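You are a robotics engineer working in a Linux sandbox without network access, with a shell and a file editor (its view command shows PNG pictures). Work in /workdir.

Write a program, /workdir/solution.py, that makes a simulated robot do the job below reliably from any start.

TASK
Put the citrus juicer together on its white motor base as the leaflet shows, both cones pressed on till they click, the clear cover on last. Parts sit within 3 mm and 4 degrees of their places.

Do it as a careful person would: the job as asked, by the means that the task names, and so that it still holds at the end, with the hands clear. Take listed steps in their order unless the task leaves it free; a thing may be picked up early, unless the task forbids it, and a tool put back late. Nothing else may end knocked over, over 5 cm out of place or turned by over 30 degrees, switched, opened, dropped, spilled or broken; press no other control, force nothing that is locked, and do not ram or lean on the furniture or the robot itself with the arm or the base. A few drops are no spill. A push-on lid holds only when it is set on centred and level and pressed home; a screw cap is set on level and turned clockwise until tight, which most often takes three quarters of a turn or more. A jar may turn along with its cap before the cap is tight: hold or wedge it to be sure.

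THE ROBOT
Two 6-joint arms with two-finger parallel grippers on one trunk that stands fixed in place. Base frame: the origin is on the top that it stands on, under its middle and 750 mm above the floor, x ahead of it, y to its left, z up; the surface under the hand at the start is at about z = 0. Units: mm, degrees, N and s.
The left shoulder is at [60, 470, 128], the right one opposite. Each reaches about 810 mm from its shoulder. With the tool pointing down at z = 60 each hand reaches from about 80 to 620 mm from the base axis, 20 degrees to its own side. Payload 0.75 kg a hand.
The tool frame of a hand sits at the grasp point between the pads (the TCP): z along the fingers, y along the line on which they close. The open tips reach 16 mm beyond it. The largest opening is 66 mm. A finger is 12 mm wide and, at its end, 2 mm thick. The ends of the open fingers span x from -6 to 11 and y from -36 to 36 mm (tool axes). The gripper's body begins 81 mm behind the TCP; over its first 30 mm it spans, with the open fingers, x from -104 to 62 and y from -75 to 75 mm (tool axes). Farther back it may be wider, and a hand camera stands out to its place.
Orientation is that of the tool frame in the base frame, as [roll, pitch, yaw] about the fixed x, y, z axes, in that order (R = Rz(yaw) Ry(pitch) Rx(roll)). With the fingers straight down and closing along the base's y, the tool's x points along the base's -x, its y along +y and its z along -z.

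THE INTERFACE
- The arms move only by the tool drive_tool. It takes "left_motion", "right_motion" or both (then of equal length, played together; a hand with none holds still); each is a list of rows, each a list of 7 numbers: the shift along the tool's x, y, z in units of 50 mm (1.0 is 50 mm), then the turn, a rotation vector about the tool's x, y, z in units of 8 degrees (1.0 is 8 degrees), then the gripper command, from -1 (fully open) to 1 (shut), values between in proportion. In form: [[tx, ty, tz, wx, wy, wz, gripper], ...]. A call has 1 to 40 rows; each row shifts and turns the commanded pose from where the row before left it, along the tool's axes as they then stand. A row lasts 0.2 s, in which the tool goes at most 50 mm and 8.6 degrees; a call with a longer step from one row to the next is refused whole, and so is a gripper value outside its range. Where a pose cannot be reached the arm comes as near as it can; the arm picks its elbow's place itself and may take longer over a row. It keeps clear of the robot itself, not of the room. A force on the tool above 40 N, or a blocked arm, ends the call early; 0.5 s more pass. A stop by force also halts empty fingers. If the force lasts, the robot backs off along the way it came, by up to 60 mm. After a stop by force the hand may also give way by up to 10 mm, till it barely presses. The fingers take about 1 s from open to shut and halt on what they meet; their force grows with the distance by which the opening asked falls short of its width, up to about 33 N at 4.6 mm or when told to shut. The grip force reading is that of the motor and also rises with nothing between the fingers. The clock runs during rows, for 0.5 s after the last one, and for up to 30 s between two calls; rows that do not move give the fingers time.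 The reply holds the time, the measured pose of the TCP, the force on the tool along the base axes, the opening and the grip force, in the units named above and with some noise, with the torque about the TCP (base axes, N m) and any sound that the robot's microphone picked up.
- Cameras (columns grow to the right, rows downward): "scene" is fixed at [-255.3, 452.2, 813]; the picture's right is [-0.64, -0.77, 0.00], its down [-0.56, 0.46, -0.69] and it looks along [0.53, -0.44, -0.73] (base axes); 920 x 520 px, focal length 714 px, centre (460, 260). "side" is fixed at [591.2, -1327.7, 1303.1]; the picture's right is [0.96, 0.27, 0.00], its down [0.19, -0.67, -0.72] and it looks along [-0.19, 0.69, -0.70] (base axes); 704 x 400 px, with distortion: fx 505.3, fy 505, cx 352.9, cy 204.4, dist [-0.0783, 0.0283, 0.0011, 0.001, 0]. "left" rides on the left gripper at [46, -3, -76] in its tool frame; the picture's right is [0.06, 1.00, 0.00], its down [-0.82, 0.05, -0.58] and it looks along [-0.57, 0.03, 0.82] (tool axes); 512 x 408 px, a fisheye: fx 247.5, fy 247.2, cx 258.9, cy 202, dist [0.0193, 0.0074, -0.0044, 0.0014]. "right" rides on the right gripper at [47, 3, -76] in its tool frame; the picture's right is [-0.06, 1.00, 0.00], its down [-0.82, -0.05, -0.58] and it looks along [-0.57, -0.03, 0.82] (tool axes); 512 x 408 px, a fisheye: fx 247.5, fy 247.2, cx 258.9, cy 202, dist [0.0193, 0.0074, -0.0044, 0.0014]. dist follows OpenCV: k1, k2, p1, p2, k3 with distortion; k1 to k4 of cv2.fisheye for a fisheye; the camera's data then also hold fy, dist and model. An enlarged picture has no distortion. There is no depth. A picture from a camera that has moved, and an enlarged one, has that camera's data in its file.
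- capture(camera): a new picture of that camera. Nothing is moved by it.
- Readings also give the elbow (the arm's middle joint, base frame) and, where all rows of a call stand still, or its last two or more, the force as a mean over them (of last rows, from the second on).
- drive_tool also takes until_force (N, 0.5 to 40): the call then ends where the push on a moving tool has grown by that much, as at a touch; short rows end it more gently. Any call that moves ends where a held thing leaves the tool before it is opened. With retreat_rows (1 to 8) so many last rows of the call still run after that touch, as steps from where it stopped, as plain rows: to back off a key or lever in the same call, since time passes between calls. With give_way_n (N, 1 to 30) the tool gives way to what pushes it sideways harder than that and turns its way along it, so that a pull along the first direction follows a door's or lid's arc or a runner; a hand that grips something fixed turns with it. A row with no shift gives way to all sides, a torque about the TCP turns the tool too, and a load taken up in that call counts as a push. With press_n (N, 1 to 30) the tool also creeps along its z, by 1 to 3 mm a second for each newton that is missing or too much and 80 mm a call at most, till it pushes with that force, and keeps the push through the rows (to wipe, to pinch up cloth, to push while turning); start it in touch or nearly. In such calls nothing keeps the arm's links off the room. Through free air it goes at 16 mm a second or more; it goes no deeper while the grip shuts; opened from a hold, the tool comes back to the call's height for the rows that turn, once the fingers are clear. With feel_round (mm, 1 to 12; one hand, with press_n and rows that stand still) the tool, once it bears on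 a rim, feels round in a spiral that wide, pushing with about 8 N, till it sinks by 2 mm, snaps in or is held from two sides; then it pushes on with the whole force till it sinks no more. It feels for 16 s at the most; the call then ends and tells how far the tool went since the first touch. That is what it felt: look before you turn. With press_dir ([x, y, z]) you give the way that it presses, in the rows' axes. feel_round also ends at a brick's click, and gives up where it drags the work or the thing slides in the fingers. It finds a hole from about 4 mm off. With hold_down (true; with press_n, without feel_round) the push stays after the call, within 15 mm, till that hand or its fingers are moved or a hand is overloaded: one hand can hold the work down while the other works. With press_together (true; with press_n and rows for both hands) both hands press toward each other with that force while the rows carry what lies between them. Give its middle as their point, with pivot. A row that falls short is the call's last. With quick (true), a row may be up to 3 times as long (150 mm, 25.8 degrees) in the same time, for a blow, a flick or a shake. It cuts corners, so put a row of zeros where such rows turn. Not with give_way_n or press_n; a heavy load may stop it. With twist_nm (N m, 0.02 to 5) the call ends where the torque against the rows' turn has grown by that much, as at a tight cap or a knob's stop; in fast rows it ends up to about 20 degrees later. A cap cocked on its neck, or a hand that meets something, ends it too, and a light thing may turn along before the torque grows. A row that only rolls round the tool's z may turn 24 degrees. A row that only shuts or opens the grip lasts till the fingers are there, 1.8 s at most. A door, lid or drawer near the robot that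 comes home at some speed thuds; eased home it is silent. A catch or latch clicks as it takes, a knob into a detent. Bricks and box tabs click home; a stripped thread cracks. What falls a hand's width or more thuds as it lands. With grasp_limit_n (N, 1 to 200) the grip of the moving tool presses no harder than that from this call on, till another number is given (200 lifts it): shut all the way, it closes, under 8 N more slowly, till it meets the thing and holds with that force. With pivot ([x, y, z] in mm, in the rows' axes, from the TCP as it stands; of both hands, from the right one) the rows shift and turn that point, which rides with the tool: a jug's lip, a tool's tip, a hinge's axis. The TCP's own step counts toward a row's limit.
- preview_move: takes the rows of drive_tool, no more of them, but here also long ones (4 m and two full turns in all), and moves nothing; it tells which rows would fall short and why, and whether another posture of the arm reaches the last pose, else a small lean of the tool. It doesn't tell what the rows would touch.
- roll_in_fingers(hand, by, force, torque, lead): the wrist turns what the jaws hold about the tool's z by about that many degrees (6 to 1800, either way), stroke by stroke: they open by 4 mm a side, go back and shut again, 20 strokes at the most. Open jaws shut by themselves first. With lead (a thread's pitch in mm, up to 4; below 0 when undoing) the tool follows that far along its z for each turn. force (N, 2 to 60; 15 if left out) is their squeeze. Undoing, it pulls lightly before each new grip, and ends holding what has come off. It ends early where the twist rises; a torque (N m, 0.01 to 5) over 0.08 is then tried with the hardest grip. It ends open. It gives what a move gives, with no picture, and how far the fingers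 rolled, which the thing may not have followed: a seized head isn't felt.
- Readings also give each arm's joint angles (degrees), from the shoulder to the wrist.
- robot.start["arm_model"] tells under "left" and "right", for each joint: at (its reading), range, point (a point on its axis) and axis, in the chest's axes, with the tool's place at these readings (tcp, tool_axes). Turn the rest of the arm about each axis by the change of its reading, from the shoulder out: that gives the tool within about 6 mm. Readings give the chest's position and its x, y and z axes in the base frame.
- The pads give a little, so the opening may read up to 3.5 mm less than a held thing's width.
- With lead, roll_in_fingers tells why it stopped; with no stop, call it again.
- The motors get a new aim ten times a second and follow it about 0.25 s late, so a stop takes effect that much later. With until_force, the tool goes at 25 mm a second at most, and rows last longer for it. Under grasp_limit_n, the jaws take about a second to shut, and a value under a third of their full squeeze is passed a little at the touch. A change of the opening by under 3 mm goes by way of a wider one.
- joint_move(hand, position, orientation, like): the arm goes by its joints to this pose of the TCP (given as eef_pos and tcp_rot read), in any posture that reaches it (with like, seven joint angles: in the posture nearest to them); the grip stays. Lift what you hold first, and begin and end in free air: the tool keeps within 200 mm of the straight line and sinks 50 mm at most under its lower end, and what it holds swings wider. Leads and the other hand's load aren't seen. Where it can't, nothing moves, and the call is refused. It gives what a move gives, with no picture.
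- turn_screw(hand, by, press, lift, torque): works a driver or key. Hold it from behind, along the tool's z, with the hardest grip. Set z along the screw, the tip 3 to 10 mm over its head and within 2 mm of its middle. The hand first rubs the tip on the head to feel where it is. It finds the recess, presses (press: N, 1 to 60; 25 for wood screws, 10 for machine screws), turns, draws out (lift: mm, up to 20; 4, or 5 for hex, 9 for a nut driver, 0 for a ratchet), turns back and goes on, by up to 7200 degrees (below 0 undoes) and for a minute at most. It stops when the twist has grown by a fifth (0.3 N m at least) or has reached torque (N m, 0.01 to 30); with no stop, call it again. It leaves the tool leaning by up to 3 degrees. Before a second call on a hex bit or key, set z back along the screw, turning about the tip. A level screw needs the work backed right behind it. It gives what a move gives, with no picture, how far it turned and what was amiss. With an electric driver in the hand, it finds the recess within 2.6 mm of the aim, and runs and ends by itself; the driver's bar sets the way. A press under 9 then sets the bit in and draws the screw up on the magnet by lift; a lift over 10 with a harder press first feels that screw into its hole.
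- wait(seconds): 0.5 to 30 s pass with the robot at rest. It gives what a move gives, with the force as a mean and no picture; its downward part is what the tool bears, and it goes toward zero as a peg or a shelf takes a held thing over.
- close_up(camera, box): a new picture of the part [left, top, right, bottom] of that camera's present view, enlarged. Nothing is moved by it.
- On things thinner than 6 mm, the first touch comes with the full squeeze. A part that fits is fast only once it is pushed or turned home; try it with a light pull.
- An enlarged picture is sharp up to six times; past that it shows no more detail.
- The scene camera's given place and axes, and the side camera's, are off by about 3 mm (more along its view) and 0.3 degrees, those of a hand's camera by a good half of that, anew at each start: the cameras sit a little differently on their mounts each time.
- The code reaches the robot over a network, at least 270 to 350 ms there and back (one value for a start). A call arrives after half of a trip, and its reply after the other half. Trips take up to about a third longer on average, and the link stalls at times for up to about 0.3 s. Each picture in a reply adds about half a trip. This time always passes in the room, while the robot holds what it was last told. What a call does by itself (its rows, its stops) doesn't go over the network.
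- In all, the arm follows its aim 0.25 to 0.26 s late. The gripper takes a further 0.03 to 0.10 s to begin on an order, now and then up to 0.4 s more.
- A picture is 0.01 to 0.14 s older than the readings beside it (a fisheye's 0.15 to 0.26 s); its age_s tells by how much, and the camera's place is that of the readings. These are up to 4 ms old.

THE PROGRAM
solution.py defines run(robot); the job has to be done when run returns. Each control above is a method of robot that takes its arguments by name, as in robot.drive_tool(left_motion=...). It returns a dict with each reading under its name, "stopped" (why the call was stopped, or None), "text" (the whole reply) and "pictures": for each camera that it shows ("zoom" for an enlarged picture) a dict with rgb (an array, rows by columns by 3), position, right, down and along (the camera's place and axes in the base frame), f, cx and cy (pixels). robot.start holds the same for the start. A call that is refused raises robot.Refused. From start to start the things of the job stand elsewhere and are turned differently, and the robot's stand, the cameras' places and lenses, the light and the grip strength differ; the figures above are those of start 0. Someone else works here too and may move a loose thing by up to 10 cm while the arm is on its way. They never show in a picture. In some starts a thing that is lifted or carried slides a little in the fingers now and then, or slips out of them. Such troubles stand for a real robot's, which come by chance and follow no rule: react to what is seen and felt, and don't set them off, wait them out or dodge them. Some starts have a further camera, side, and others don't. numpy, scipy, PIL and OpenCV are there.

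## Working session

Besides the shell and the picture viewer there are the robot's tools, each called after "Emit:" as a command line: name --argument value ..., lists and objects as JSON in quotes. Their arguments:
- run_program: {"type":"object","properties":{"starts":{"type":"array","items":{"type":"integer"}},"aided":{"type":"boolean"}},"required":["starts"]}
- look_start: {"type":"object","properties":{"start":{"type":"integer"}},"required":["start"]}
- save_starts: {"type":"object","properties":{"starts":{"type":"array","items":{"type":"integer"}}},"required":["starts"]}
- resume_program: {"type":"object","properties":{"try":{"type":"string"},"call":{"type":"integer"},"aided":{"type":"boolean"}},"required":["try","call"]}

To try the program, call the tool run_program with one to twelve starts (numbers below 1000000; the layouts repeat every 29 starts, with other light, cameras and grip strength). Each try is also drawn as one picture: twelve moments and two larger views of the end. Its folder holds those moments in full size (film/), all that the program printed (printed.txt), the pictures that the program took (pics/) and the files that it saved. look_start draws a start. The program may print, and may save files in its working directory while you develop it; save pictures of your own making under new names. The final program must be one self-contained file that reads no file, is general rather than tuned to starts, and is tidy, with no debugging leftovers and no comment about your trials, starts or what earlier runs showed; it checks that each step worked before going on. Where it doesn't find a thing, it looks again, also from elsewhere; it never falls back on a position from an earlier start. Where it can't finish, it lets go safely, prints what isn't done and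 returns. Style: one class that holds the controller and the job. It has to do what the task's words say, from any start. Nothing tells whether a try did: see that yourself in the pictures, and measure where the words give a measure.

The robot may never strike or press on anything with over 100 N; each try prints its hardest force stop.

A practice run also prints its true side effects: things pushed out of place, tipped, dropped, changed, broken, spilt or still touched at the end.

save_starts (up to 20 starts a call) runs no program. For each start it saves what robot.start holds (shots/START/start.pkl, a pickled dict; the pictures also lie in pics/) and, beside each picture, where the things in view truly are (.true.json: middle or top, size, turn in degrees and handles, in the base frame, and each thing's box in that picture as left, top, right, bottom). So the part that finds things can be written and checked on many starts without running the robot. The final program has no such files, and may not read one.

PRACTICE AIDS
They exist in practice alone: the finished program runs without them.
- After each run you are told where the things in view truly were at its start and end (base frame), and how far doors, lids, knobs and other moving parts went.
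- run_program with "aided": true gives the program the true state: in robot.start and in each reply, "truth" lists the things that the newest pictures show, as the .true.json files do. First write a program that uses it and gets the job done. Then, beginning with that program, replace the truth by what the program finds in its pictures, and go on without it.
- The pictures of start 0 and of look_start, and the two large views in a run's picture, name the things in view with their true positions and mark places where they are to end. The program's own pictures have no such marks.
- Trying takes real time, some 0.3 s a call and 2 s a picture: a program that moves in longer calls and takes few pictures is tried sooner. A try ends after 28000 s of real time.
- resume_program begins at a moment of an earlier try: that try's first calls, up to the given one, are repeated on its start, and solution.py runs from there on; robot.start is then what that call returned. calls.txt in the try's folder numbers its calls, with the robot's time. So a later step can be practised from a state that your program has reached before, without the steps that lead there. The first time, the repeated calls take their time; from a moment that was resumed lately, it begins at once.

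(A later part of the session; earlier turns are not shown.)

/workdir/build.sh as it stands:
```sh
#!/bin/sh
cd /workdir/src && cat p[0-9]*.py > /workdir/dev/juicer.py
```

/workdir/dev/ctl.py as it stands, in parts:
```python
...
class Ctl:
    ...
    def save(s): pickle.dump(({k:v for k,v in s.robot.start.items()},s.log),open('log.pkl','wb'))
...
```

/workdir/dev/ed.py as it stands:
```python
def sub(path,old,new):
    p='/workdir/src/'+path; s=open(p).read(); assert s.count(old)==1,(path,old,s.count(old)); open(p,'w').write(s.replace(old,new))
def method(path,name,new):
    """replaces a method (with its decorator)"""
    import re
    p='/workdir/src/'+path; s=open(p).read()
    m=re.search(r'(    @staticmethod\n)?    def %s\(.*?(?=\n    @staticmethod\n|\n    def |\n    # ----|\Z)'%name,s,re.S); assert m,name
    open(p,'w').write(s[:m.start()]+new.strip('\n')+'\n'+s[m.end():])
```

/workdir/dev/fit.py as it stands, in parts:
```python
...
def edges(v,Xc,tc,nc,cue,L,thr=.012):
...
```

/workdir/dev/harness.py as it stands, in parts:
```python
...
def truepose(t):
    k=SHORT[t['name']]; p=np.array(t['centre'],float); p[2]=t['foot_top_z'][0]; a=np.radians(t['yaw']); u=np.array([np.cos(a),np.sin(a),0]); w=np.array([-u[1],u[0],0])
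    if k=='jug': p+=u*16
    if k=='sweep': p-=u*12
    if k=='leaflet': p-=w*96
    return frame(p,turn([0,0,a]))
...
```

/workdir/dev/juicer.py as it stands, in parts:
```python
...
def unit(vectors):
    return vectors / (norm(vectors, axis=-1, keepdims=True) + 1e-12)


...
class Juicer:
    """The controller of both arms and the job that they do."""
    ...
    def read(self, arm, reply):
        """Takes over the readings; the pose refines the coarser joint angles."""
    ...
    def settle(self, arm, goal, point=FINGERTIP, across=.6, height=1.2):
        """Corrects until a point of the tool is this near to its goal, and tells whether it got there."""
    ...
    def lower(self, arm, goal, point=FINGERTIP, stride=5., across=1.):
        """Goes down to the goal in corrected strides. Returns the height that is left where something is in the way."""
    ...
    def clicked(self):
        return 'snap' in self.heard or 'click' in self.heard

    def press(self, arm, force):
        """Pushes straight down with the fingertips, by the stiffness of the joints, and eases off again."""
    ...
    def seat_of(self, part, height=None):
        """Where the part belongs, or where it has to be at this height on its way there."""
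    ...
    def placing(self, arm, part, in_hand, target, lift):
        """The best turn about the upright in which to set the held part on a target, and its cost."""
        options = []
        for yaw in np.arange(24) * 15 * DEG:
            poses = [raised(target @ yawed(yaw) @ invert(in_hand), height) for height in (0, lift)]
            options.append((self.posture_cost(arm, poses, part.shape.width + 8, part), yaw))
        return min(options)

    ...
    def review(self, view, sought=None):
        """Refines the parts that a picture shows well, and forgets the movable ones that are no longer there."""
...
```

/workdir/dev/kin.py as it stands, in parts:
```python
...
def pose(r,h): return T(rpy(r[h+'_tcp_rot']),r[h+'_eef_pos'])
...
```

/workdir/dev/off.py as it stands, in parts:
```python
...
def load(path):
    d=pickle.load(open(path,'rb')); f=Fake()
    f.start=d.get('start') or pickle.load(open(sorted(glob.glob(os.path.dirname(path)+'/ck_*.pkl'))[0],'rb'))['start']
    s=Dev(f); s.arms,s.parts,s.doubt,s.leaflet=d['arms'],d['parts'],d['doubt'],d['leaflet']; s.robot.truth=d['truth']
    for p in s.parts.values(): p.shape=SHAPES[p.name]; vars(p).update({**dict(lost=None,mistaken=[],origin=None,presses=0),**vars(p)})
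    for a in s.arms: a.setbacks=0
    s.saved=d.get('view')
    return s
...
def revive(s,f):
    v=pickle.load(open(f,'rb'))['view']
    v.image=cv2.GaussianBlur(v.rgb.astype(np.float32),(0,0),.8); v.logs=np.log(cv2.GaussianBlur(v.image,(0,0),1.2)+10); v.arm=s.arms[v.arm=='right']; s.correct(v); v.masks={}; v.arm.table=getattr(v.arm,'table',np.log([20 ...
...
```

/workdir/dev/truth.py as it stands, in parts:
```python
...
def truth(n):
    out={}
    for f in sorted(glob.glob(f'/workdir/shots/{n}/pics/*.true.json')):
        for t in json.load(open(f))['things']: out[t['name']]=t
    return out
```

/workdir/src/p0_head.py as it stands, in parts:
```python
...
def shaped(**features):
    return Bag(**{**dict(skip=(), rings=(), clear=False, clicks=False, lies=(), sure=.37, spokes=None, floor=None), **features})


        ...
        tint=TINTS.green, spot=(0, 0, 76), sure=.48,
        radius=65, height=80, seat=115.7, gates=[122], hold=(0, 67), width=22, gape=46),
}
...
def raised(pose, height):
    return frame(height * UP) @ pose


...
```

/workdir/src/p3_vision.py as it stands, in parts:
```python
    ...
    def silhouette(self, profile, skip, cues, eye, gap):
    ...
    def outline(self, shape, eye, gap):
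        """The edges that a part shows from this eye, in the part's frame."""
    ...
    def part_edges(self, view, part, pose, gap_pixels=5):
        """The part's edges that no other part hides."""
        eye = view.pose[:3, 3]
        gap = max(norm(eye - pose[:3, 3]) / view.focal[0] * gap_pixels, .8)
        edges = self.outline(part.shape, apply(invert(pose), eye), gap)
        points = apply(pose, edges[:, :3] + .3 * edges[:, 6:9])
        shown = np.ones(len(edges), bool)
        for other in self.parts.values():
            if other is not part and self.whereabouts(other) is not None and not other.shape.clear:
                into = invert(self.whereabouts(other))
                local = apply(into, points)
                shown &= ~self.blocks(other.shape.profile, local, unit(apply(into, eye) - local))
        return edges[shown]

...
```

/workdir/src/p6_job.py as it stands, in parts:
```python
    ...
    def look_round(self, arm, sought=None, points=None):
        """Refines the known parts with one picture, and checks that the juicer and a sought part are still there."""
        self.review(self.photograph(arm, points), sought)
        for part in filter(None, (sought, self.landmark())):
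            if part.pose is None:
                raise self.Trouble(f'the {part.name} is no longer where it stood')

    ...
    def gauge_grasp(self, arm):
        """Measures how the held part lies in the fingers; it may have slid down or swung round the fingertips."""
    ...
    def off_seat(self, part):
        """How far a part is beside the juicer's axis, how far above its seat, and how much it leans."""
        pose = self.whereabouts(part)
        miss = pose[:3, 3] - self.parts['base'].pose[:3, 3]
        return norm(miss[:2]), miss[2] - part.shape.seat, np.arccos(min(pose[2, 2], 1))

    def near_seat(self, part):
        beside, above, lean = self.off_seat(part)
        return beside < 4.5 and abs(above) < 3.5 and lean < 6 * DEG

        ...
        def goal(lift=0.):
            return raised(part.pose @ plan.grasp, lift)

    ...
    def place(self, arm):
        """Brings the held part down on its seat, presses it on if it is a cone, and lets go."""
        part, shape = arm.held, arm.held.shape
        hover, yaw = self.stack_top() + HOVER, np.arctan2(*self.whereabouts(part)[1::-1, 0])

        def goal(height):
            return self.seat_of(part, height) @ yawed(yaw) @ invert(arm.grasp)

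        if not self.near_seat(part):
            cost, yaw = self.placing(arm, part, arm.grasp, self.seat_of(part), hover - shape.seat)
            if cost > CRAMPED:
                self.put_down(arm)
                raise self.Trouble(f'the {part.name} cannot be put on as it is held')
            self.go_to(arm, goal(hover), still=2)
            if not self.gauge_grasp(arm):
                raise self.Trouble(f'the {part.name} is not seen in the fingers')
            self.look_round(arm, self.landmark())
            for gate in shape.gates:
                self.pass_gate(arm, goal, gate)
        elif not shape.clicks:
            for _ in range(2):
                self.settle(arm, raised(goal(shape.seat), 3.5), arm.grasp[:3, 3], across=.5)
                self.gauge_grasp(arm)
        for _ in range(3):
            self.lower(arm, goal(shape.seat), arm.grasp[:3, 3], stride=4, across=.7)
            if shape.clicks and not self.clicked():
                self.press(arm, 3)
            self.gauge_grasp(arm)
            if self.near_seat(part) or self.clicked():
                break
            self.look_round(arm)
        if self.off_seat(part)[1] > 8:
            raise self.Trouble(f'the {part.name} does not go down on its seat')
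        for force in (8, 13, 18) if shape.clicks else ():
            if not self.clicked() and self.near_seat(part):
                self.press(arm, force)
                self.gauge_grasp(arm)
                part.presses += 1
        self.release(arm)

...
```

```bash
cd /workdir/dev; python3 t_cov.py 033 | grep "^033\|^[01] "; for s in 62 64; do echo == $s; sed -n '/checkpoint cover/,$p' ../runs/033_start$s/log.txt | grep -v nudge | grep "cover\|base\|strainer\|TROUBLE\|gate" | cut -c1-200; done
```

```text
033_start58 r cover-base err [-0.5  1. ] in tool [-0.9  0.8] strainer-base err [-0.1  0.5] true held [ 1. -1.] after [ 1. -1.] strainer [1. 0.]
033_start62 r cover-base err [1.1 1. ] in tool [-1.3 -0.7] strainer-base err [ 1.5 -0.1] true held [-1. -1.] after [-1. -1.] strainer [-1.  0.]
033_start62 l cover-base err [ 0.5 -1.5] in tool [-1.6  0.1] strainer-base err [ 0.9 -1.5] true held [-2.  2.] after [-2.  2.] strainer [-1.  1.]
033_start64 r cover-base err [0.1 0.5] in tool [-0.5  0.1] strainer-base err [-0.4  0.2] true held [ 0. -1.] after [-1. -1.] strainer [0. 0.]
033_start64 r cover-base err [-0.   0.2] in tool [-0.2  0.1] strainer-base err [-0.1 -0.1] true held [ 0. -1.] after [-1. -1.] strainer [0. 0.]
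033_start64 r cover-base err [0.4 0.3] in tool [-0.4 -0.3] strainer-base err [-0.1 -0.1] true held [ 0. -1.] after [ 0. -1.] strainer [0. 0.]
033_start68 r cover-base err [-0.1  0.5] in tool [-0.4  0.4] strainer-base err [0.2 0.7] true held [0. 0.] after [0. 0.] strainer [0. 0.]
033_start69 r cover-base err [-0.7  0.6] in tool [-0.4  0.8] strainer-base err [-0.3 -0.1] true held [ 0. -2.] after [ 0. -2.] strainer [0. 0.]
033_start70 r cover-base err [-0.3  1.3] in tool [-1.2  0.6] strainer-base err [-0.2 -0.1] true held [ 0. -1.] after [ 0. -1.] strainer [0. 1.]
0 [ 0.   0.3  0.4 -0.5 -0.1 -0.5 -0.5] [0.  1.1 1.  1.  1.2 1.4 1.2]
1 [ 1.   0.7 -0.6 -0.8  0.5 -1.2  1. ] [0.  0.4 0.6 0.5 0.5 0.8 0.7]
== 62
[360 694s] checkpoint cover
[360 694s] plan cover right lean 17 cost 1.5 q [  19.1  -13.7  136.    11.5   70.7 -137.9] 1.2s
[365 714s]   r measure cover share 1.00 n 85 seen 0.8 surp 1.5 OK shift [-0.   1.2 -0.7 -0.1 -0.2 -0.7] err [ 4.  -1.2 -0. ] tilt 0.0/0
[368 720s]   r measure cover share 1.00 n 141 seen 0.8 surp 1.9 OK shift [-0.6  0.9 -0.6 -0.3  0.1  0.2] err [ 4.  -0.7 -0. ] tilt 0.0/0
[374 728s]   r measure cover share 1.00 n 150 seen 0.7 surp 1.3 OK shift [-0.2  0.4  0.3 -0.2  0.2 -0.3] err [ 4.  -0.4 -0. ] tilt 0.0/0
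[378 735s]   gauge cover True share 1.00 n 103 change(tool) [-0.4  0.2 -0.1 -0.3 -0.4  0.1] opening 22.0 err [2.8 0.5 0.3] tilt 0.2/0
[381 746s]   gauge cover True share 1.00 n 118 change(tool) [ 1.2 -2.   8.7  1.4 -1.  -0.4] opening 22.2 err [5.8 1.2 1.7] tilt 1.3/1
[383 750s]   r measure strainer share 0.83 n 151 seen 0.8 surp 0.7 OK shift [ 0.4 -0.1 -0.3 -0.1 -0.1  0. ] err [3.9 0.1 0.3] tilt 0.1/0
[387 758s]   gate 122 calls 4 [177.8  19.9 117.6]
[395 768s]   gauge cover True share 0.97 n 114 change(tool) [ 0.  -0.   0.1  0.   0.  -0. ] opening 22.2 err [4.5 1.2 0.7] tilt 0.2/0
[395 768s]   release cover [0.1 0.  1. ]
[400 776s]   r measure strainer share 0.66 n 154 seen 0.8 surp 0.5 NO shift [-0.2  0.2 -0.1 -0.1 -0.   0. ] err [5.  0.  0.3] tilt 0.1/0
[400 776s]   r measure cover share 0.97 n 143 seen 0.9 surp 0.5 OK shift [-0.4 -0.6 -0.3 -0.2  0.  -0. ] err [ 4.2  0.8 -0.5] tilt 0.1/0
[402 780s]   r measure cover share 0.97 n 143 seen 0.9 surp 0.3 OK shift [-0.  -0.1 -0.1 -0.1  0.  -0. ] err [ 4.2  0.7 -0.5] tilt 0.2/0
[405 786s]   r measure base share 0.93 n 162 seen 1.0 surp 0.8 OK shift [ 0.4 -0.1  0.3  0.2  0.1 -0. ] err [ 3.5  0.1 -0. ] tilt 0.0/0
[405 786s]   r measure strainer share 0.83 n 291 seen 1.0 surp 1.8 OK shift [-0.8 -0.2 -0.9 -0.  -0.   0.1] err [ 4.5 -0.1  0.2] tilt 0.1/0
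[405 786s]   r measure cover share 0.69 n 162 seen 1.0 surp 2.6 OK shift [-0.9 -1.9  0.6 -0.2  0.2 -4. ] err [ 3.6 -0.5 -0.2] tilt 0.0/0
[405 786s] TROUBLE the cover sits off centre
[405 786s] plan cover left lean 10 cost 0.0 q [76.5 14.6 76.7 -2.6 79.6 -0.5] 0.9s
[409 801s]   l measure strainer share 0.85 n 161 seen 0.9 surp 0.7 OK shift [ 0.2  0.4 -0.1  0.2  0.1 -0. ] err [4.7 0.2 0.2] tilt 0.1/0
[409 801s]   l measure cover share 0.89 n 95 seen 0.9 surp 2.2 OK shift [ 0.3  0.9 -0.8  0.2  0.3  0.6] err [ 3.7 -0.2 -0.3] tilt 0.0/0
[412 807s]   l measure cover share 0.90 n 126 seen 0.9 surp 1.2 OK shift [ 0.3 -0.3 -0.4  0.   0.2 -0.2] err [ 3.8 -0.3 -0.3] tilt 0.1/0
[418 816s]   l measure strainer share 0.79 n 212 seen 0.8 surp 1.0 OK shift [-0.3 -0.3  0.1  0.1  0.3 -0.2] err [ 4.6 -0.   0.3] tilt 0.2/0
[418 816s]   l measure cover share 0.91 n 137 seen 0.8 surp 1.0 OK shift [ 0.2 -0.1  0.2  0.   0.2 -0. ] err [ 3.9 -0.3 -0.3] tilt 0.1/0
[423 823s]   gauge cover True share 0.92 n 106 change(tool) [ 0.1 -1.3 -0.3  0.3  0.  -0. ] opening 22.3 err [ 4.5 -0.4  0.1] tilt 0.4/0
[430 832s]   gauge cover True share 0.96 n 110 change(tool) [-0. -0.  0. -0. -0.  0.] opening 22.3 err [ 4.4 -1.2  0.3] tilt 0.3/0
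[432 835s]   gauge cover True share 0.97 n 112 change(tool) [ 0. -0. -0.  0.  0. -0.] opening 22.3 err [ 4.4 -1.   0.3] tilt 0.2/0
[436 840s]   gauge cover True share 0.97 n 111 change(tool) [ 0.6 -0.1 -0.1  0.1  0.5 -0. ] opening 22.3 err [ 4.2 -1.1  0. ] tilt 0.4/0
[436 840s]   release cover [-1.5  0.4  0.3]
[441 848s]   l measure strainer share 0.82 n 215 seen 0.9 surp 1.6 OK shift [-0.5  1.  -0.   0.2  0.2 -0.1] err [ 4.4 -0.5  0.2] tilt 0.2/0
[441 848s]   l measure cover share 0.97 n 140 seen 0.9 surp 0.3 OK shift [ 0.3  0.  -0.2 -0.   0.2  0. ] err [ 4.5 -1.1 -0.5] tilt 0.2/0
[443 851s]   l measure cover share 0.97 n 141 seen 0.9 surp 0.6 OK shift [ 0.2 -0.2  0.1 -0.1  0.   0. ] err [ 4.6 -1.2 -0.4] tilt 0.2/0
[446 857s]   l measure base share 0.85 n 151 seen 1.0 surp 1.0 OK shift [ 0.1 -0.4  0.1 -0.2  0.3  0.1] err [ 3.7  0.4 -0. ] tilt 0.0/0
[446 857s]   l measure strainer share 0.84 n 296 seen 1.0 surp 1.9 OK shift [-0.1  0.4 -1.   0.   0.1  0.1] err [ 4.3 -0.3  0.1] tilt 0.2/0
[446 857s]   l measure cover share 0.84 n 148 seen 1.0 surp 1.0 OK shift [ 0.1 -0.5 -0.3 -0.2  0.1 -0.6] err [ 4.7 -1.4 -0.3] tilt 0.0/0
[446 857s] DONE cover est [ -1.2   0.4 115.6] true [ -2.   2. 116.] 0
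== 64
[336 631s] checkpoint cover
[336 631s] plan cover right lean 0 cost 0.3 q [  6.4 -11.  131.4   0.4  61.7   2.8] 1.0s
[340 643s]   r measure cover share 1.00 n 101 seen 1.0 surp 1.9 OK shift [ 0.9  1.8 -0.7  0.   0.   0.9] err [ 8.2 -1.9 -0. ] tilt 0.0/0
[343 648s]   r measure cover share 1.00 n 143 seen 1.0 surp 1.9 OK shift [ 0.5  0.8 -0.5 -0.3  0.1 -0.3] err [ 8.6 -1.4 -0. ] tilt 0.0/0
[349 657s]   r measure cover share 1.00 n 155 seen 0.9 surp 1.2 OK shift [ 0.4  0.1 -0.1 -0.3 -0.  -0.1] err [ 8.8 -1.2 -0. ] tilt 0.0/0
[358 670s]   gauge cover True share 1.00 n 121 change(tool) [-0.1 -2.6  0.2  0.5 -0.2 -0.1] opening 22.3 err [ 9.7 -2.   0. ] tilt 0.8/1
[361 680s]   gauge cover True share 1.00 n 122 change(tool) [ 0.  -0.   0.  -0.1  0.1 -0. ] opening 22.3 err [ 7.3 -1.4  1. ] tilt 0.4/0
[363 683s]   r measure strainer share 0.82 n 170 seen 0.9 surp 1.0 OK shift [ 0.5 -0.8  0.1 -0.1 -0.  -0.1] err [ 6.8 -0.3  0. ] tilt 0.2/0
[372 698s]   gate 122 calls 9 [245.7 -56.7 118. ]
[376 702s]   gauge cover True share 1.00 n 122 change(tool) [-0.1  0.   0.  -0.  -0.1 -0. ] opening 22.3 err [ 7.3 -0.   0.1] tilt 0.6/0
[376 702s]   release cover [ 0.1 -0.5  0.4]
[381 711s]   r measure strainer share 0.77 n 209 seen 1.0 surp 0.5 OK shift [-0.1 -0.   0.3 -0.1  0.  -0. ] err [ 6.8 -0.3  0.1] tilt 0.2/0
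[381 711s]   r measure cover share 1.00 n 146 seen 1.0 surp 0.7 OK shift [-0.7  0.  -0.7  0.1 -0.  -0. ] err [ 7.7 -0.  -0.8] tilt 0.1/0
[383 714s]   r measure cover share 1.00 n 146 seen 1.0 surp 0.2 OK shift [-0.   0.  -0.1 -0.   0.   0. ] err [ 7.7  0.  -0.8] tilt 0.1/0
[386 720s]   r measure base share 0.82 n 142 seen 1.0 surp 1.0 OK shift [ 0.   0.2  0.7  0.2  0.  -1.1] err [ 7.2 -0.5  0. ] tilt 0.0/0
[386 720s]   r measure strainer share 0.80 n 274 seen 1.0 surp 1.1 OK shift [ 0.4 -0.2  0.1  0.   0.3  0. ] err [ 7.1 -0.5  0.1] tilt 0.2/0
[386 720s]   r measure cover share 0.71 n 163 seen 1.0 surp 2.5 OK shift [-0.6 -1.9  0.6 -0.3  0.2 -2.7] err [ 7.4 -1.2 -0.3] tilt 0.0/0
[386 720s] TROUBLE the cover sits off centre
[386 720s] plan cover right lean 10 cost 0.0 q [64.9 11.1 81.8  1.9 79.3 -7.9] 0.5s
[389 730s]   r measure strainer share 0.79 n 145 seen 1.0 surp 0.5 OK shift [ 0.3 -0.1  0.2 -0.1 -0.  -0. ] err [ 7.1 -0.3  0. ] tilt 0.2/0
[389 730s]   r measure cover share 0.98 n 106 seen 1.0 surp 1.1 OK shift [-0.1 -0.1 -0.1 -0.4  0.2 -0. ] err [ 7.4 -1.2 -0.3] tilt 0.0/0
[392 736s]   r measure cover share 0.91 n 134 seen 0.9 surp 1.5 OK shift [ 0.4  0.9 -0.2 -0.1  0.   0.3] err [ 7.5 -1.  -0.3] tilt 0.0/0
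[398 744s]   r measure strainer share 0.71 n 196 seen 0.9 surp 1.0 OK shift [-0.5 -0.3  0.1 -0.1  0.1  0. ] err [ 7.  -0.4  0.1] tilt 0.2/0
[398 744s]   r measure cover share 0.83 n 142 seen 0.9 surp 1.7 OK shift [ 0.1  0.7 -0.1 -0.   0.   0.3] err [ 7.5 -0.8 -0.3] tilt 0.0/0
[401 749s]   gauge cover True share 0.77 n 102 change(tool) [-0.4  0.3  0.1 -0.1 -0.1 -0. ] opening 22.2 err [ 7.3 -0.3 -0.2] tilt 0.1/0
[411 764s]   gauge cover True share 0.77 n 103 change(tool) [-0.   0.1  0.  -0.  -0.  -0. ] opening 22.2 err [8.2 0.1 0.6] tilt 0.7/1
[414 769s]   gauge cover True share 0.77 n 102 change(tool) [ 0.  0.  0. -0.  0. -0.] opening 22.2 err [8.  0.  0.5] tilt 0.6/0
[417 775s]   gauge cover True share 0.78 n 104 change(tool) [ 0.4  0.  -0.1 -0.   0.3 -0. ] opening 22.2 err [ 7.1 -0.2  0. ] tilt 0.5/0
[417 775s]   release cover [-0.  -0.8  0.3]
[422 786s]   r measure strainer share 0.73 n 199 seen 1.0 surp 0.5 OK shift [-0.2 -0.1  0.2 -0.1  0.  -0. ] err [ 6.9 -0.5  0.1] tilt 0.2/0
[422 786s]   r measure cover share 0.81 n 140 seen 1.0 surp 0.6 OK shift [-0.7 -0.4 -0.3 -0.1 -0.  -0.1] err [ 7.5 -0.6 -0.5] tilt 0.1/0
[424 789s]   r measure cover share 0.81 n 140 seen 1.0 surp 0.7 OK shift [ 0.1 -0.2 -0.2 -0.1  0.  -0.1] err [ 7.6 -0.6 -0.6] tilt 0.1/0
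[427 795s]   r measure base share 0.82 n 141 seen 1.0 surp 0.9 OK shift [ 0.2 -0.   0.5  0.2 -0.  -0.8] err [ 7.2 -0.4  0. ] tilt 0.0/0
[427 795s]   r measure strainer share 0.79 n 273 seen 1.0 surp 0.8 OK shift [ 0.3 -0.1  0.2  0.   0.2 -0. ] err [ 7.1 -0.5  0.1] tilt 0.1/0
[427 795s]   r measure cover share 0.73 n 167 seen 1.0 surp 2.3 OK shift [-0.6 -1.6  0.7 -0.2  0.1 -3.5] err [ 7.2 -1.7 -0.2] tilt 0.0/0
[427 795s] TROUBLE the cover sits off centre
[427 795s] plan cover right lean 10 cost 0.0 q [65.  11.  81.9  1.8 79.3 -7. ] 0.8s
[430 804s]   r measure strainer share 0.79 n 144 seen 1.0 surp 0.4 OK shift [ 0.4 -0.   0.1 -0.  -0.  -0. ] err [ 7.1 -0.4  0.1] tilt 0.1/0
[430 804s]   r measure cover share 0.98 n 106 seen 1.0 surp 1.1 OK shift [-0.  -0.1 -0.3 -0.4  0.1  0.1] err [ 7.3 -1.7 -0.2] tilt 0.0/0
[433 810s]   r measure cover share 0.94 n 154 seen 1.0 surp 1.2 OK shift [ 0.1  0.2 -0.  -0.4  0.1 -0. ] err [ 7.3 -1.6 -0.2] tilt 0.0/0
[441 821s]   r measure strainer share 0.71 n 197 seen 0.9 surp 0.6 OK shift [-0.3 -0.1  0.1 -0.1  0.  -0. ] err [ 7.1 -0.4  0.1] tilt 0.1/0
[441 821s]   r measure cover share 0.85 n 146 seen 0.8 surp 1.8 OK shift [ 0.2  0.7 -0.  -0.1  0.  -0.1] err [ 7.4 -1.3 -0.3] tilt 0.0/0
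[444 827s]   gauge cover True share 0.79 n 107 change(tool) [-0.5 -0.9  0.3  0.  -0.1  0.1] opening 22.0 err [ 7.2 -0.2 -0.3] tilt 0.1/0
[454 841s]   gauge cover True share 0.77 n 108 change(tool) [-0.3 -0.   0.1 -0.  -0.2 -0.2] opening 22.0 err [7.4 0.6 0.5] tilt 0.9/1
[459 850s]   gauge cover True share 0.75 n 103 change(tool) [ 0.1  0.  -0.  -0.   0.1 -0. ] opening 22.0 err [7.5 0.5 0.1] tilt 0.7/1
[465 859s]   gauge cover True share 0.75 n 101 change(tool) [ 0.4  0.  -0.1 -0.   0.3  0. ] opening 22.0 err [ 7.5 -0.1  0.1] tilt 0.6/0
[465 859s]   release cover [ 0.3 -0.8  0.4]
[470 869s]   r measure strainer share 0.71 n 192 seen 1.0 surp 0.8 OK shift [-0.  -0.6  0.  -0.1  0.  -0. ] err [ 7.  -0.8  0.1] tilt 0.1/0
[470 869s]   r measure cover share 0.82 n 139 seen 0.9 surp 0.6 OK shift [-0.1 -0.7 -0.4 -0.   0.  -0.5] err [ 7.4 -0.7 -0.6] tilt 0.0/0
[472 873s]   r measure cover share 0.82 n 139 seen 0.9 surp 0.5 OK shift [-0.   0.2 -0.1 -0.  -0.  -0.3] err [ 7.4 -0.6 -0.7] tilt 0.0/0
[475 878s]   r measure base share 0.86 n 148 seen 1.0 surp 1.1 OK shift [ 0.4  0.1  0.6  0.2 -0.   0. ] err [ 7.1 -0.4  0. ] tilt 0.0/0
[475 878s]   r measure strainer share 0.80 n 272 seen 1.0 surp 0.6 OK shift [ 0.1 -0.   0.2  0.1  0.2 -0. ] err [ 7.  -0.7  0.1] tilt 0.1/0
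[475 878s]   r measure cover share 0.68 n 156 seen 1.0 surp 2.2 NO shift [-0.5 -1.6  0.5 -0.3  0.2 -3.2] err [ 7.4 -0.6 -0.3] tilt 0.0/0
[475 878s] DONE cover est [  0.3  -1.2 115.7] true [  0.  -1. 116.] 0
```

```bash
cd /workdir; cat dev/mont.py | head -20; python3 - <<'E'
from PIL import Image
ims=[Image.open(f'/workdir/runs/{r}/o{n}.jpg') for r,n in (('033_start64',386),('033_start62',446))]
print([i.size for i in ims])
W=sum(i.width for i in ims); m=Image.new('RGB',(W,ims[0].height)); x=0
for i in ims: m.paste(i,(x,0)); x+=i.width
m.save('/workdir/pics/m.png')
E
```

```text
import sys,glob; sys.path.insert(0,'/workdir/dev')
from vis import montage
from PIL import Image,ImageDraw
d=sys.argv[1]; sc=float(sys.argv[2]); cols=int(sys.argv[3]); ims=[]
fs=[f for n in sys.argv[4:] for f in (glob.glob('%s/o%03d.jpg'%(d,int(n))) if n.isdigit() else sorted(glob.glob(d+'/'+n)))]
for f in fs:
    im=Image.open(f).convert('RGB'); im=im.resize((int(im.width*sc),int(im.height*sc)),Image.LANCZOS); ImageDraw.Draw(im).text((4,4),f.split('/')[-1],fill=(255,255,0)); ims.append(im)
montage(ims,cols,'/workdir/pics/m.png'); print(len(ims))
[(768, 768), (768, 768)]
```

View /workdir/pics/m.png

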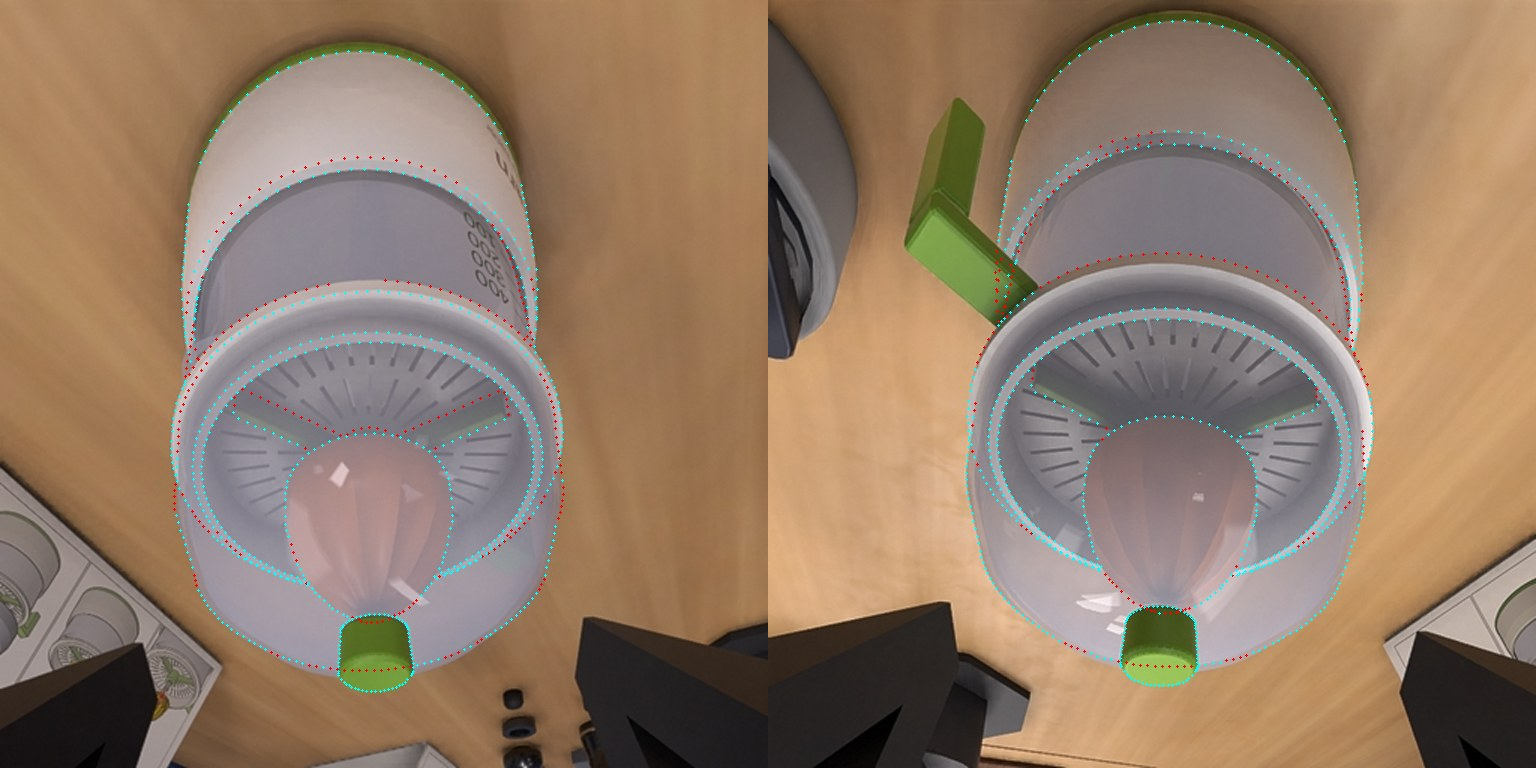

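```bash
cd /workdir/dev; cat > t_side.py <<'E'
from off import *
import re
cases=[]
for f in sorted(glob.glob('/workdir/runs/0[23]*/log.txt')):
    d=os.path.dirname(f)
    if int(os.path.basename(d)[:3])<26: continue
    L=open(f).read().split('\n')
    rel=[i for i,l in enumerate(L) if 'release cover' in l]
    for i in rel:
        ns=[]
        for l in L[i:]:
            if 'measure cover' in l: ns.append(int(l[1:].split()[0]))
            if 'TROUBLE' in l or 'DONE' in l: break
        if len(ns)>=3: cases.append((d,ns[2]))
print(len(cases))
def variant(name,s):
    sh=copy.copy(SHAPES['cover']); s.parts['cover'].shape=sh
    if name=='norim': sh.skip=[1]
    if name=='knob':
        s.outline=lambda shape,eye,gap: s.silhouette(shape.knob,(),[GREEN],eye,gap/2) if shape is sh else Juicer.outline(s,shape,eye,gap)
R={}
for d,n in cases:
    p=d+'/v%03d.pkl'%n; out=[]
    for name in ('before','now','norim','knob'):
        s=load(p); s.verbose=0; s.overlay=lambda *a:None; s.note=lambda *a:None; v=revive(s,p)
        T={k:truepose(t)[:3,3] for k,t in s.robot.truth.items()}
        variant(name,s)
        if name!='before': s.review(v,s.parts['cover'])
        if s.parts['cover'].pose is None: print('lost',d,n,name); continue
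        e=((s.parts['cover'].pose-s.parts['base'].pose)[:3,3]-(T['cover']-T['base']))[:2]
        a=unit((s.parts['base'].pose-v.pose)[:2,3]); loc=np.array([e@a,a[0]*e[1]-a[1]*e[0]])
        R.setdefault(name,[]).append(loc); out.append('%s %s'%(name,loc))
    print(d[-11:],n,'true',(T['cover']-T['base'])[:2],*out)
for k,r in R.items(): r=np.array(r); print(k,'mean %.2f %.2f std %.2f %.2f max %.2f'%(*r.mean(0),*r.std(0),norm(r,axis=1).max()))
E
OMP_NUM_THREADS=1 python3 t_side.py
```

```text
44
026_start46 324 true [-2. -1.] before [ 1.  -0.3] now [ 1.1 -0.3] norim [ 1.3 -0.2] knob [ 1.2 -0.3]
026_start51 416 true [1. 0.] before [-0.   0.6] now [-0.1  0.6] norim [0.1 0.7] knob [-0.2  0.7]
027_start55 476 true [ 0. -2.] before [0.9 0.3] now [-0.4  0.4] norim [0.7 0.3] knob [0.3 0.6]
027_start55 515 true [ 0. -4.] before [1.4 0.7] now [0.4 0.8] norim [1.4 0.8] knob [1. 1.]
027_start55 542 true [ 0. -2.] before [0.7 0.6] now [0.9 0.5] norim [0.9 0.5] knob [0.5 0.7]
029_start56 307 true [-1.  0.] before [-0.3 -0.3] now [-0.  -0.7] norim [-0.  -0.7] knob [-0.3 -0.8]
029_start57 331 true [-2. -2.] before [1.  0.3] now [-0.2  0.5] norim [0.8 0.5] knob [0.5 0.8]
029_start57 358 true [ 0. -2.] before [0.9 0.4] now [1.  0.4] norim [1.1 0.4] knob [0.9 0.8]
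029_start58 327 true [-1.  0.] before [0.8 0.4] now [0.8 0.4] norim [1.1 0.6] knob [0.8 0.7]
029_start59 318 true [ 0. -2.] before [ 0.6 -0.6] now [ 0.5 -0.4] norim [ 0.5 -0.4] knob [ 0.1 -0.3]
029_start59 352 true [0. 1.] before [ 0.5 -0.4] now [-0.6 -0. ] norim [0.8 0. ] knob [0.4 0.1]
029_start60 316 true [ 0. -1.] before [0.7 0.4] now [0.8 0.4] norim [0.8 0.4] knob [0.8 0.6]
029_start61 338 true [ 2. -1.] before [0.2 0.3] now [0.2 0.3] norim [0.2 0.3] knob [-0.2  0.5]
029_start61 366 true [ 1. -2.] before [-0.2  1. ] now [-1.2  0.8] norim [0.  0.7] knob [-0.4  1. ]
029_start61 406 true [4. 0.] before [-0.3  1.5] now [0.1 1.1] norim [0.1 1.1] knob [-0.3  1.4]
029_start61 452 true [1. 0.] before [0.2 0.8] now [0.5 0.7] norim [0.5 0.7] knob [0.1 0.9]
029_start62 334 true [-2. -1.] before [ 0.3 -0.8] now [ 0.1 -0.7] norim [ 0.5 -0.5] knob [ 0.2 -0.5]
029_start63 299 true [0. 1.] before [ 0.2 -0.2] now [0.2 0.1] norim [0.2 0.1] knob [-0.2  0.4]
029_start65 317 true [-2.  2.] before [-0.3  0.1] now [0.1 0.1] norim [0.4 0.2] knob [0.6 0.2]
029_start65 350 true [-1.  0.] before [-0.5  0.3] now [-0.3  0.2] norim [-0.   0.2] knob [0.1 0.3]
029_start66 391 true [ 1. -1.] before [0.4 0.1] now [0.3 0. ] norim [0.3 0. ] knob [ 0.1 -0. ]
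029_start67 320 true [ 0. -1.] before [ 0.5 -1.3] now [ 0.7 -0.8] norim [ 0.6 -0.8] knob [ 0.2 -0.7]
030_start57 425 true [-1.  2.] before [-1.1 -1.2] now [ 0.2 -0.4] norim [ 0.3 -0.1] knob [-0.1  0.2]
030_start57 468 true [-2.  1.] before [ 0.3 -0.3] now [ 0.5 -0.3] norim [ 0.5 -0.3] knob [ 0.3 -0. ]
030_start66 392 true [ 2. -2.] before [1.1 1.7] now [1.1 0.9] norim [0.7 0.9] knob [0.5 1. ]
031_start57 347 true [-2.  0.] before [ 0.3 -1.2] now [ 0.5 -0.3] norim [ 0.4 -0.2] knob [0.1 0.1]
031_start58 343 true [-2.  0.] before [-0.5 -0.5] now [0.4 0.6] norim [0.7 0.7] knob [0.5 0.8]
031_start58 374 true [-1.  1.] before [-0.1  0.3] now [0.2 0.3] norim [0.6 0.5] knob [0.3 0.6]
031_start61 358 true [ 1. -1.] before [0.  0.8] now [-0.2  0.7] norim [0.  0.6] knob [-0.4  0.8]
031_start62 392 true [-3. -2.] before [ 1.6 -1.7] now [-0.5 -0.5] norim [ 0.9 -0.6] knob [ 0.6 -0.6]
031_start62 422 true [-2.  1.] before [ 0.7 -0.3] now [-1.  -0.3] norim [ 0.7 -0. ] knob [0.3 0. ]
031_start62 449 true [-1.  0.] before [1.1 0.3] now [1.4 0.4] norim [1.4 0.4] knob [0.9 0.5]
031_start63 338 true [0. 2.] before [-0.9 -0.5] now [ 0. -0.] norim [0.2 0.2] knob [-0.2  0.4]
031_start63 368 true [0. 1.] before [-0.6  0.3] now [-0.3  0.3] norim [-0.2  0.3] knob [-0.5  0.6]
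031_start64 388 true [-2. -1.] before [ 0.9 -0.5] now [ 1.  -0.4] norim [ 1.  -0.4] knob [ 0.9 -0.5]
033_start58 404 true [ 1. -1.] before [0.6 0.7] now [0.8 0.8] norim [0.8 0.7] knob [0.4 0.9]
033_start62 405 true [-1. -1.] before [ 0.7 -0.6] now [-1.  -0.1] norim [ 0.8 -0.2] knob [ 0.5 -0.3]
033_start62 446 true [-2.  2.] before [1.8 0.4] now [1.8 0.4] norim [1.8 0.4] knob [1.5 0.5]
033_start64 386 true [-1. -1.] before [ 0.6 -0.2] now [-0.6 -0.6] norim [ 1.1 -0.6] knob [ 0.8 -0.6]
033_start64 427 true [-1. -1.] before [-0.1 -0.5] now [-1.1 -0.6] norim [ 0.4 -0.6] knob [ 0.2 -0.7]
033_start64 475 true [ 0. -1.] before [-0.1 -0.4] now [-0.1 -0.4] norim [ 0.3 -0.5] knob [ 0.  -0.6]
033_start68 438 true [0. 0.] before [-0.   0.2] now [0.1 0.1] norim [0.5 0.1] knob [0.3 0.2]
033_start69 422 true [ 0. -2.] before [0.4 0.5] now [0.2 0.5] norim [0.4 0.7] knob [-0.   0.8]
033_start70 411 true [ 0. -1.] before [1.  0.7] now [-0.9  0.6] norim [0.7 0.7] knob [0.3 0.8]
before mean 0.37 0.05 std 0.64 0.71 max 2.38
now mean 0.17 0.14 std 0.67 0.49 max 1.81
norim mean 0.59 0.17 std 0.43 0.48 max 1.82
knob mean 0.31 0.30 std 0.45 0.57 max 1.56
```

```bash
cd /workdir/dev; cat > t_side2.py <<'E'
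exec(open('t_side.py').read().split('R={}')[0])
R={}
for d,n in cases:
    p=d+'/v%03d.pkl'%n
    s=load(p); s.verbose=0; s.overlay=lambda *a:None; s.note=lambda *a:None; v=revive(s,p)
    T={k:truepose(t)[:3,3] for k,t in s.robot.truth.items()}
    variant('norim',s)
    for when in ('before','after'):
        if when=='after': s.review(v,s.parts['cover'])
        for k in ('jug','strainer','large cone','cover'):
            if s.parts[k].pose is None: continue
            e=((s.parts[k].pose-s.parts['base'].pose)[:3,3]-(T[k]-T['base']))
            a=unit((s.parts['base'].pose-v.pose)[:2,3]); R.setdefault((when,k),[]).append([e[:2]@a,a[0]*e[1]-a[1]*e[0],e[0],e[1],s.parts[k].pose[2,3]])
for k,r in R.items(): r=np.array(r); print(k,'mean',np.round(r.mean(0),2).tolist(),'std',np.round(r.std(0),2).tolist())
E
OMP_NUM_THREADS=1 python3 t_side2.py
```

```text
44
('before', 'jug') mean [-0.09, -0.18, 0.1, -0.19, 52.14] std [0.58, 0.67, 0.64, 0.62, 0.17]
('before', 'strainer') mean [0.15, 0.0, 0.03, 0.0, 99.96] std [0.65, 0.73, 0.68, 0.72, 0.19]
('before', 'large cone') mean [0.08, 0.08, -0.03, -0.02, 124.81] std [0.67, 0.8, 0.73, 0.75, 0.25]
('before', 'cover') mean [0.37, 0.05, 0.08, 0.19, 115.7] std [0.64, 0.71, 0.68, 0.74, 0.0]
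('after', 'jug') mean [-0.08, -0.11, 0.04, -0.14, 52.14] std [0.55, 0.58, 0.55, 0.58, 0.18]
('after', 'strainer') mean [-0.04, 0.14, -0.12, -0.09, 99.96] std [0.45, 0.45, 0.44, 0.46, 0.18]
('after', 'large cone') mean [-0.03, 0.2, -0.15, -0.05, 124.74] std [0.51, 0.6, 0.57, 0.56, 0.2]
('after', 'cover') mean [0.59, 0.17, 0.08, 0.41, 115.67] std [0.43, 0.48, 0.49, 0.61, 0.03]
```

```bash
cd /workdir; python3 - <<'E'
import sys; sys.path.insert(0,'dev')
from ed import *
sub('p0_head.py',"seat=115.7, gates=[122]","seat=116, slack=.9, gates=[122]")
sub('p0_head.py',"return Bag(**{**dict(skip=(), rings=(), clear=False, clicks=False, lies=(), sure=.37, spokes=None, floor=None), **features})",
"""usual = dict(skip=(), rings=(), clear=False, clicks=False, lies=(), sure=.37, spokes=None, floor=None, slack=4.5)
    return Bag(**{**usual, **features})""")
sub('p3_vision.py',"""        shown = np.ones(len(edges), bool)
        for other""","""        shown = np.ones(len(edges), bool)
        if part.name == 'cover' and abs(pose[2, 3] - part.shape.seat) < 8:  # its rim does not show on the strainer
            shown = edges[:, 2] > 0
        for other""")
sub('p6_job.py',"""        elif not shape.clicks:
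            for _ in range(2):
                self.settle(arm, raised(goal(shape.seat), 3.5), arm.grasp[:3, 3], across=.5)
                self.gauge_grasp(arm)
        for _ in range(3):
            self.lower(arm, goal(shape.seat), arm.grasp[:3, 3], stride=4, across=.7)
            if shape.clicks and not self.clicked():
                self.press(arm, 3)
            self.gauge_grasp(arm)
            if self.near_seat(part) or self.clicked():
                break
            self.look_round(arm)
""","""        for again in range(4):
            if self.near_seat(part) and not shape.clicks and (again or not carried):
                self.settle(arm, goal(shape.seat + 3), arm.grasp[:3, 3], across=.5)
                self.gauge_grasp(arm)
                self.settle(arm, goal(shape.seat + 3), arm.grasp[:3, 3], across=.5)
            self.lower(arm, goal(shape.seat), arm.grasp[:3, 3], stride=4, across=.7)
            if shape.clicks and not self.clicked():
                self.press(arm, 3)
            self.gauge_grasp(arm)
            if self.clicked() or self.near_seat(part) and self.off_seat(part)[0] < shape.slack:
                break
            self.look_round(arm)
""")
sub('p6_job.py',"""        if not self.near_seat(part):
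            cost, yaw = self.placing(arm, part, arm.grasp, self.seat_of(part), hover - shape.seat)""","""        carried = not self.near_seat(part)
        if carried:
            cost, yaw = self.placing(arm, part, arm.grasp, self.seat_of(part), hover - shape.seat)""")
E
./build.sh; cd dev;  OMP_NUM_THREADS=1 python3 t_side2.py
```

```text
44
('before', 'jug') mean [-0.09, -0.18, 0.1, -0.19, 52.14] std [0.58, 0.67, 0.64, 0.62, 0.17]
('before', 'strainer') mean [0.15, 0.0, 0.03, 0.0, 99.96] std [0.65, 0.73, 0.68, 0.72, 0.19]
('before', 'large cone') mean [0.08, 0.08, -0.03, -0.02, 124.81] std [0.67, 0.8, 0.73, 0.75, 0.25]
('before', 'cover') mean [0.37, 0.05, 0.08, 0.19, 115.7] std [0.64, 0.71, 0.68, 0.74, 0.0]
('after', 'jug') mean [-0.08, -0.11, 0.04, -0.14, 52.14] std [0.55, 0.58, 0.55, 0.58, 0.18]
('after', 'strainer') mean [-0.04, 0.14, -0.12, -0.09, 99.96] std [0.45, 0.45, 0.44, 0.46, 0.18]
('after', 'large cone') mean [-0.03, 0.2, -0.15, -0.05, 124.74] std [0.51, 0.6, 0.57, 0.56, 0.2]
('after', 'cover') mean [0.59, 0.17, 0.08, 0.41, 115.67] std [0.43, 0.48, 0.49, 0.61, 0.03]
```

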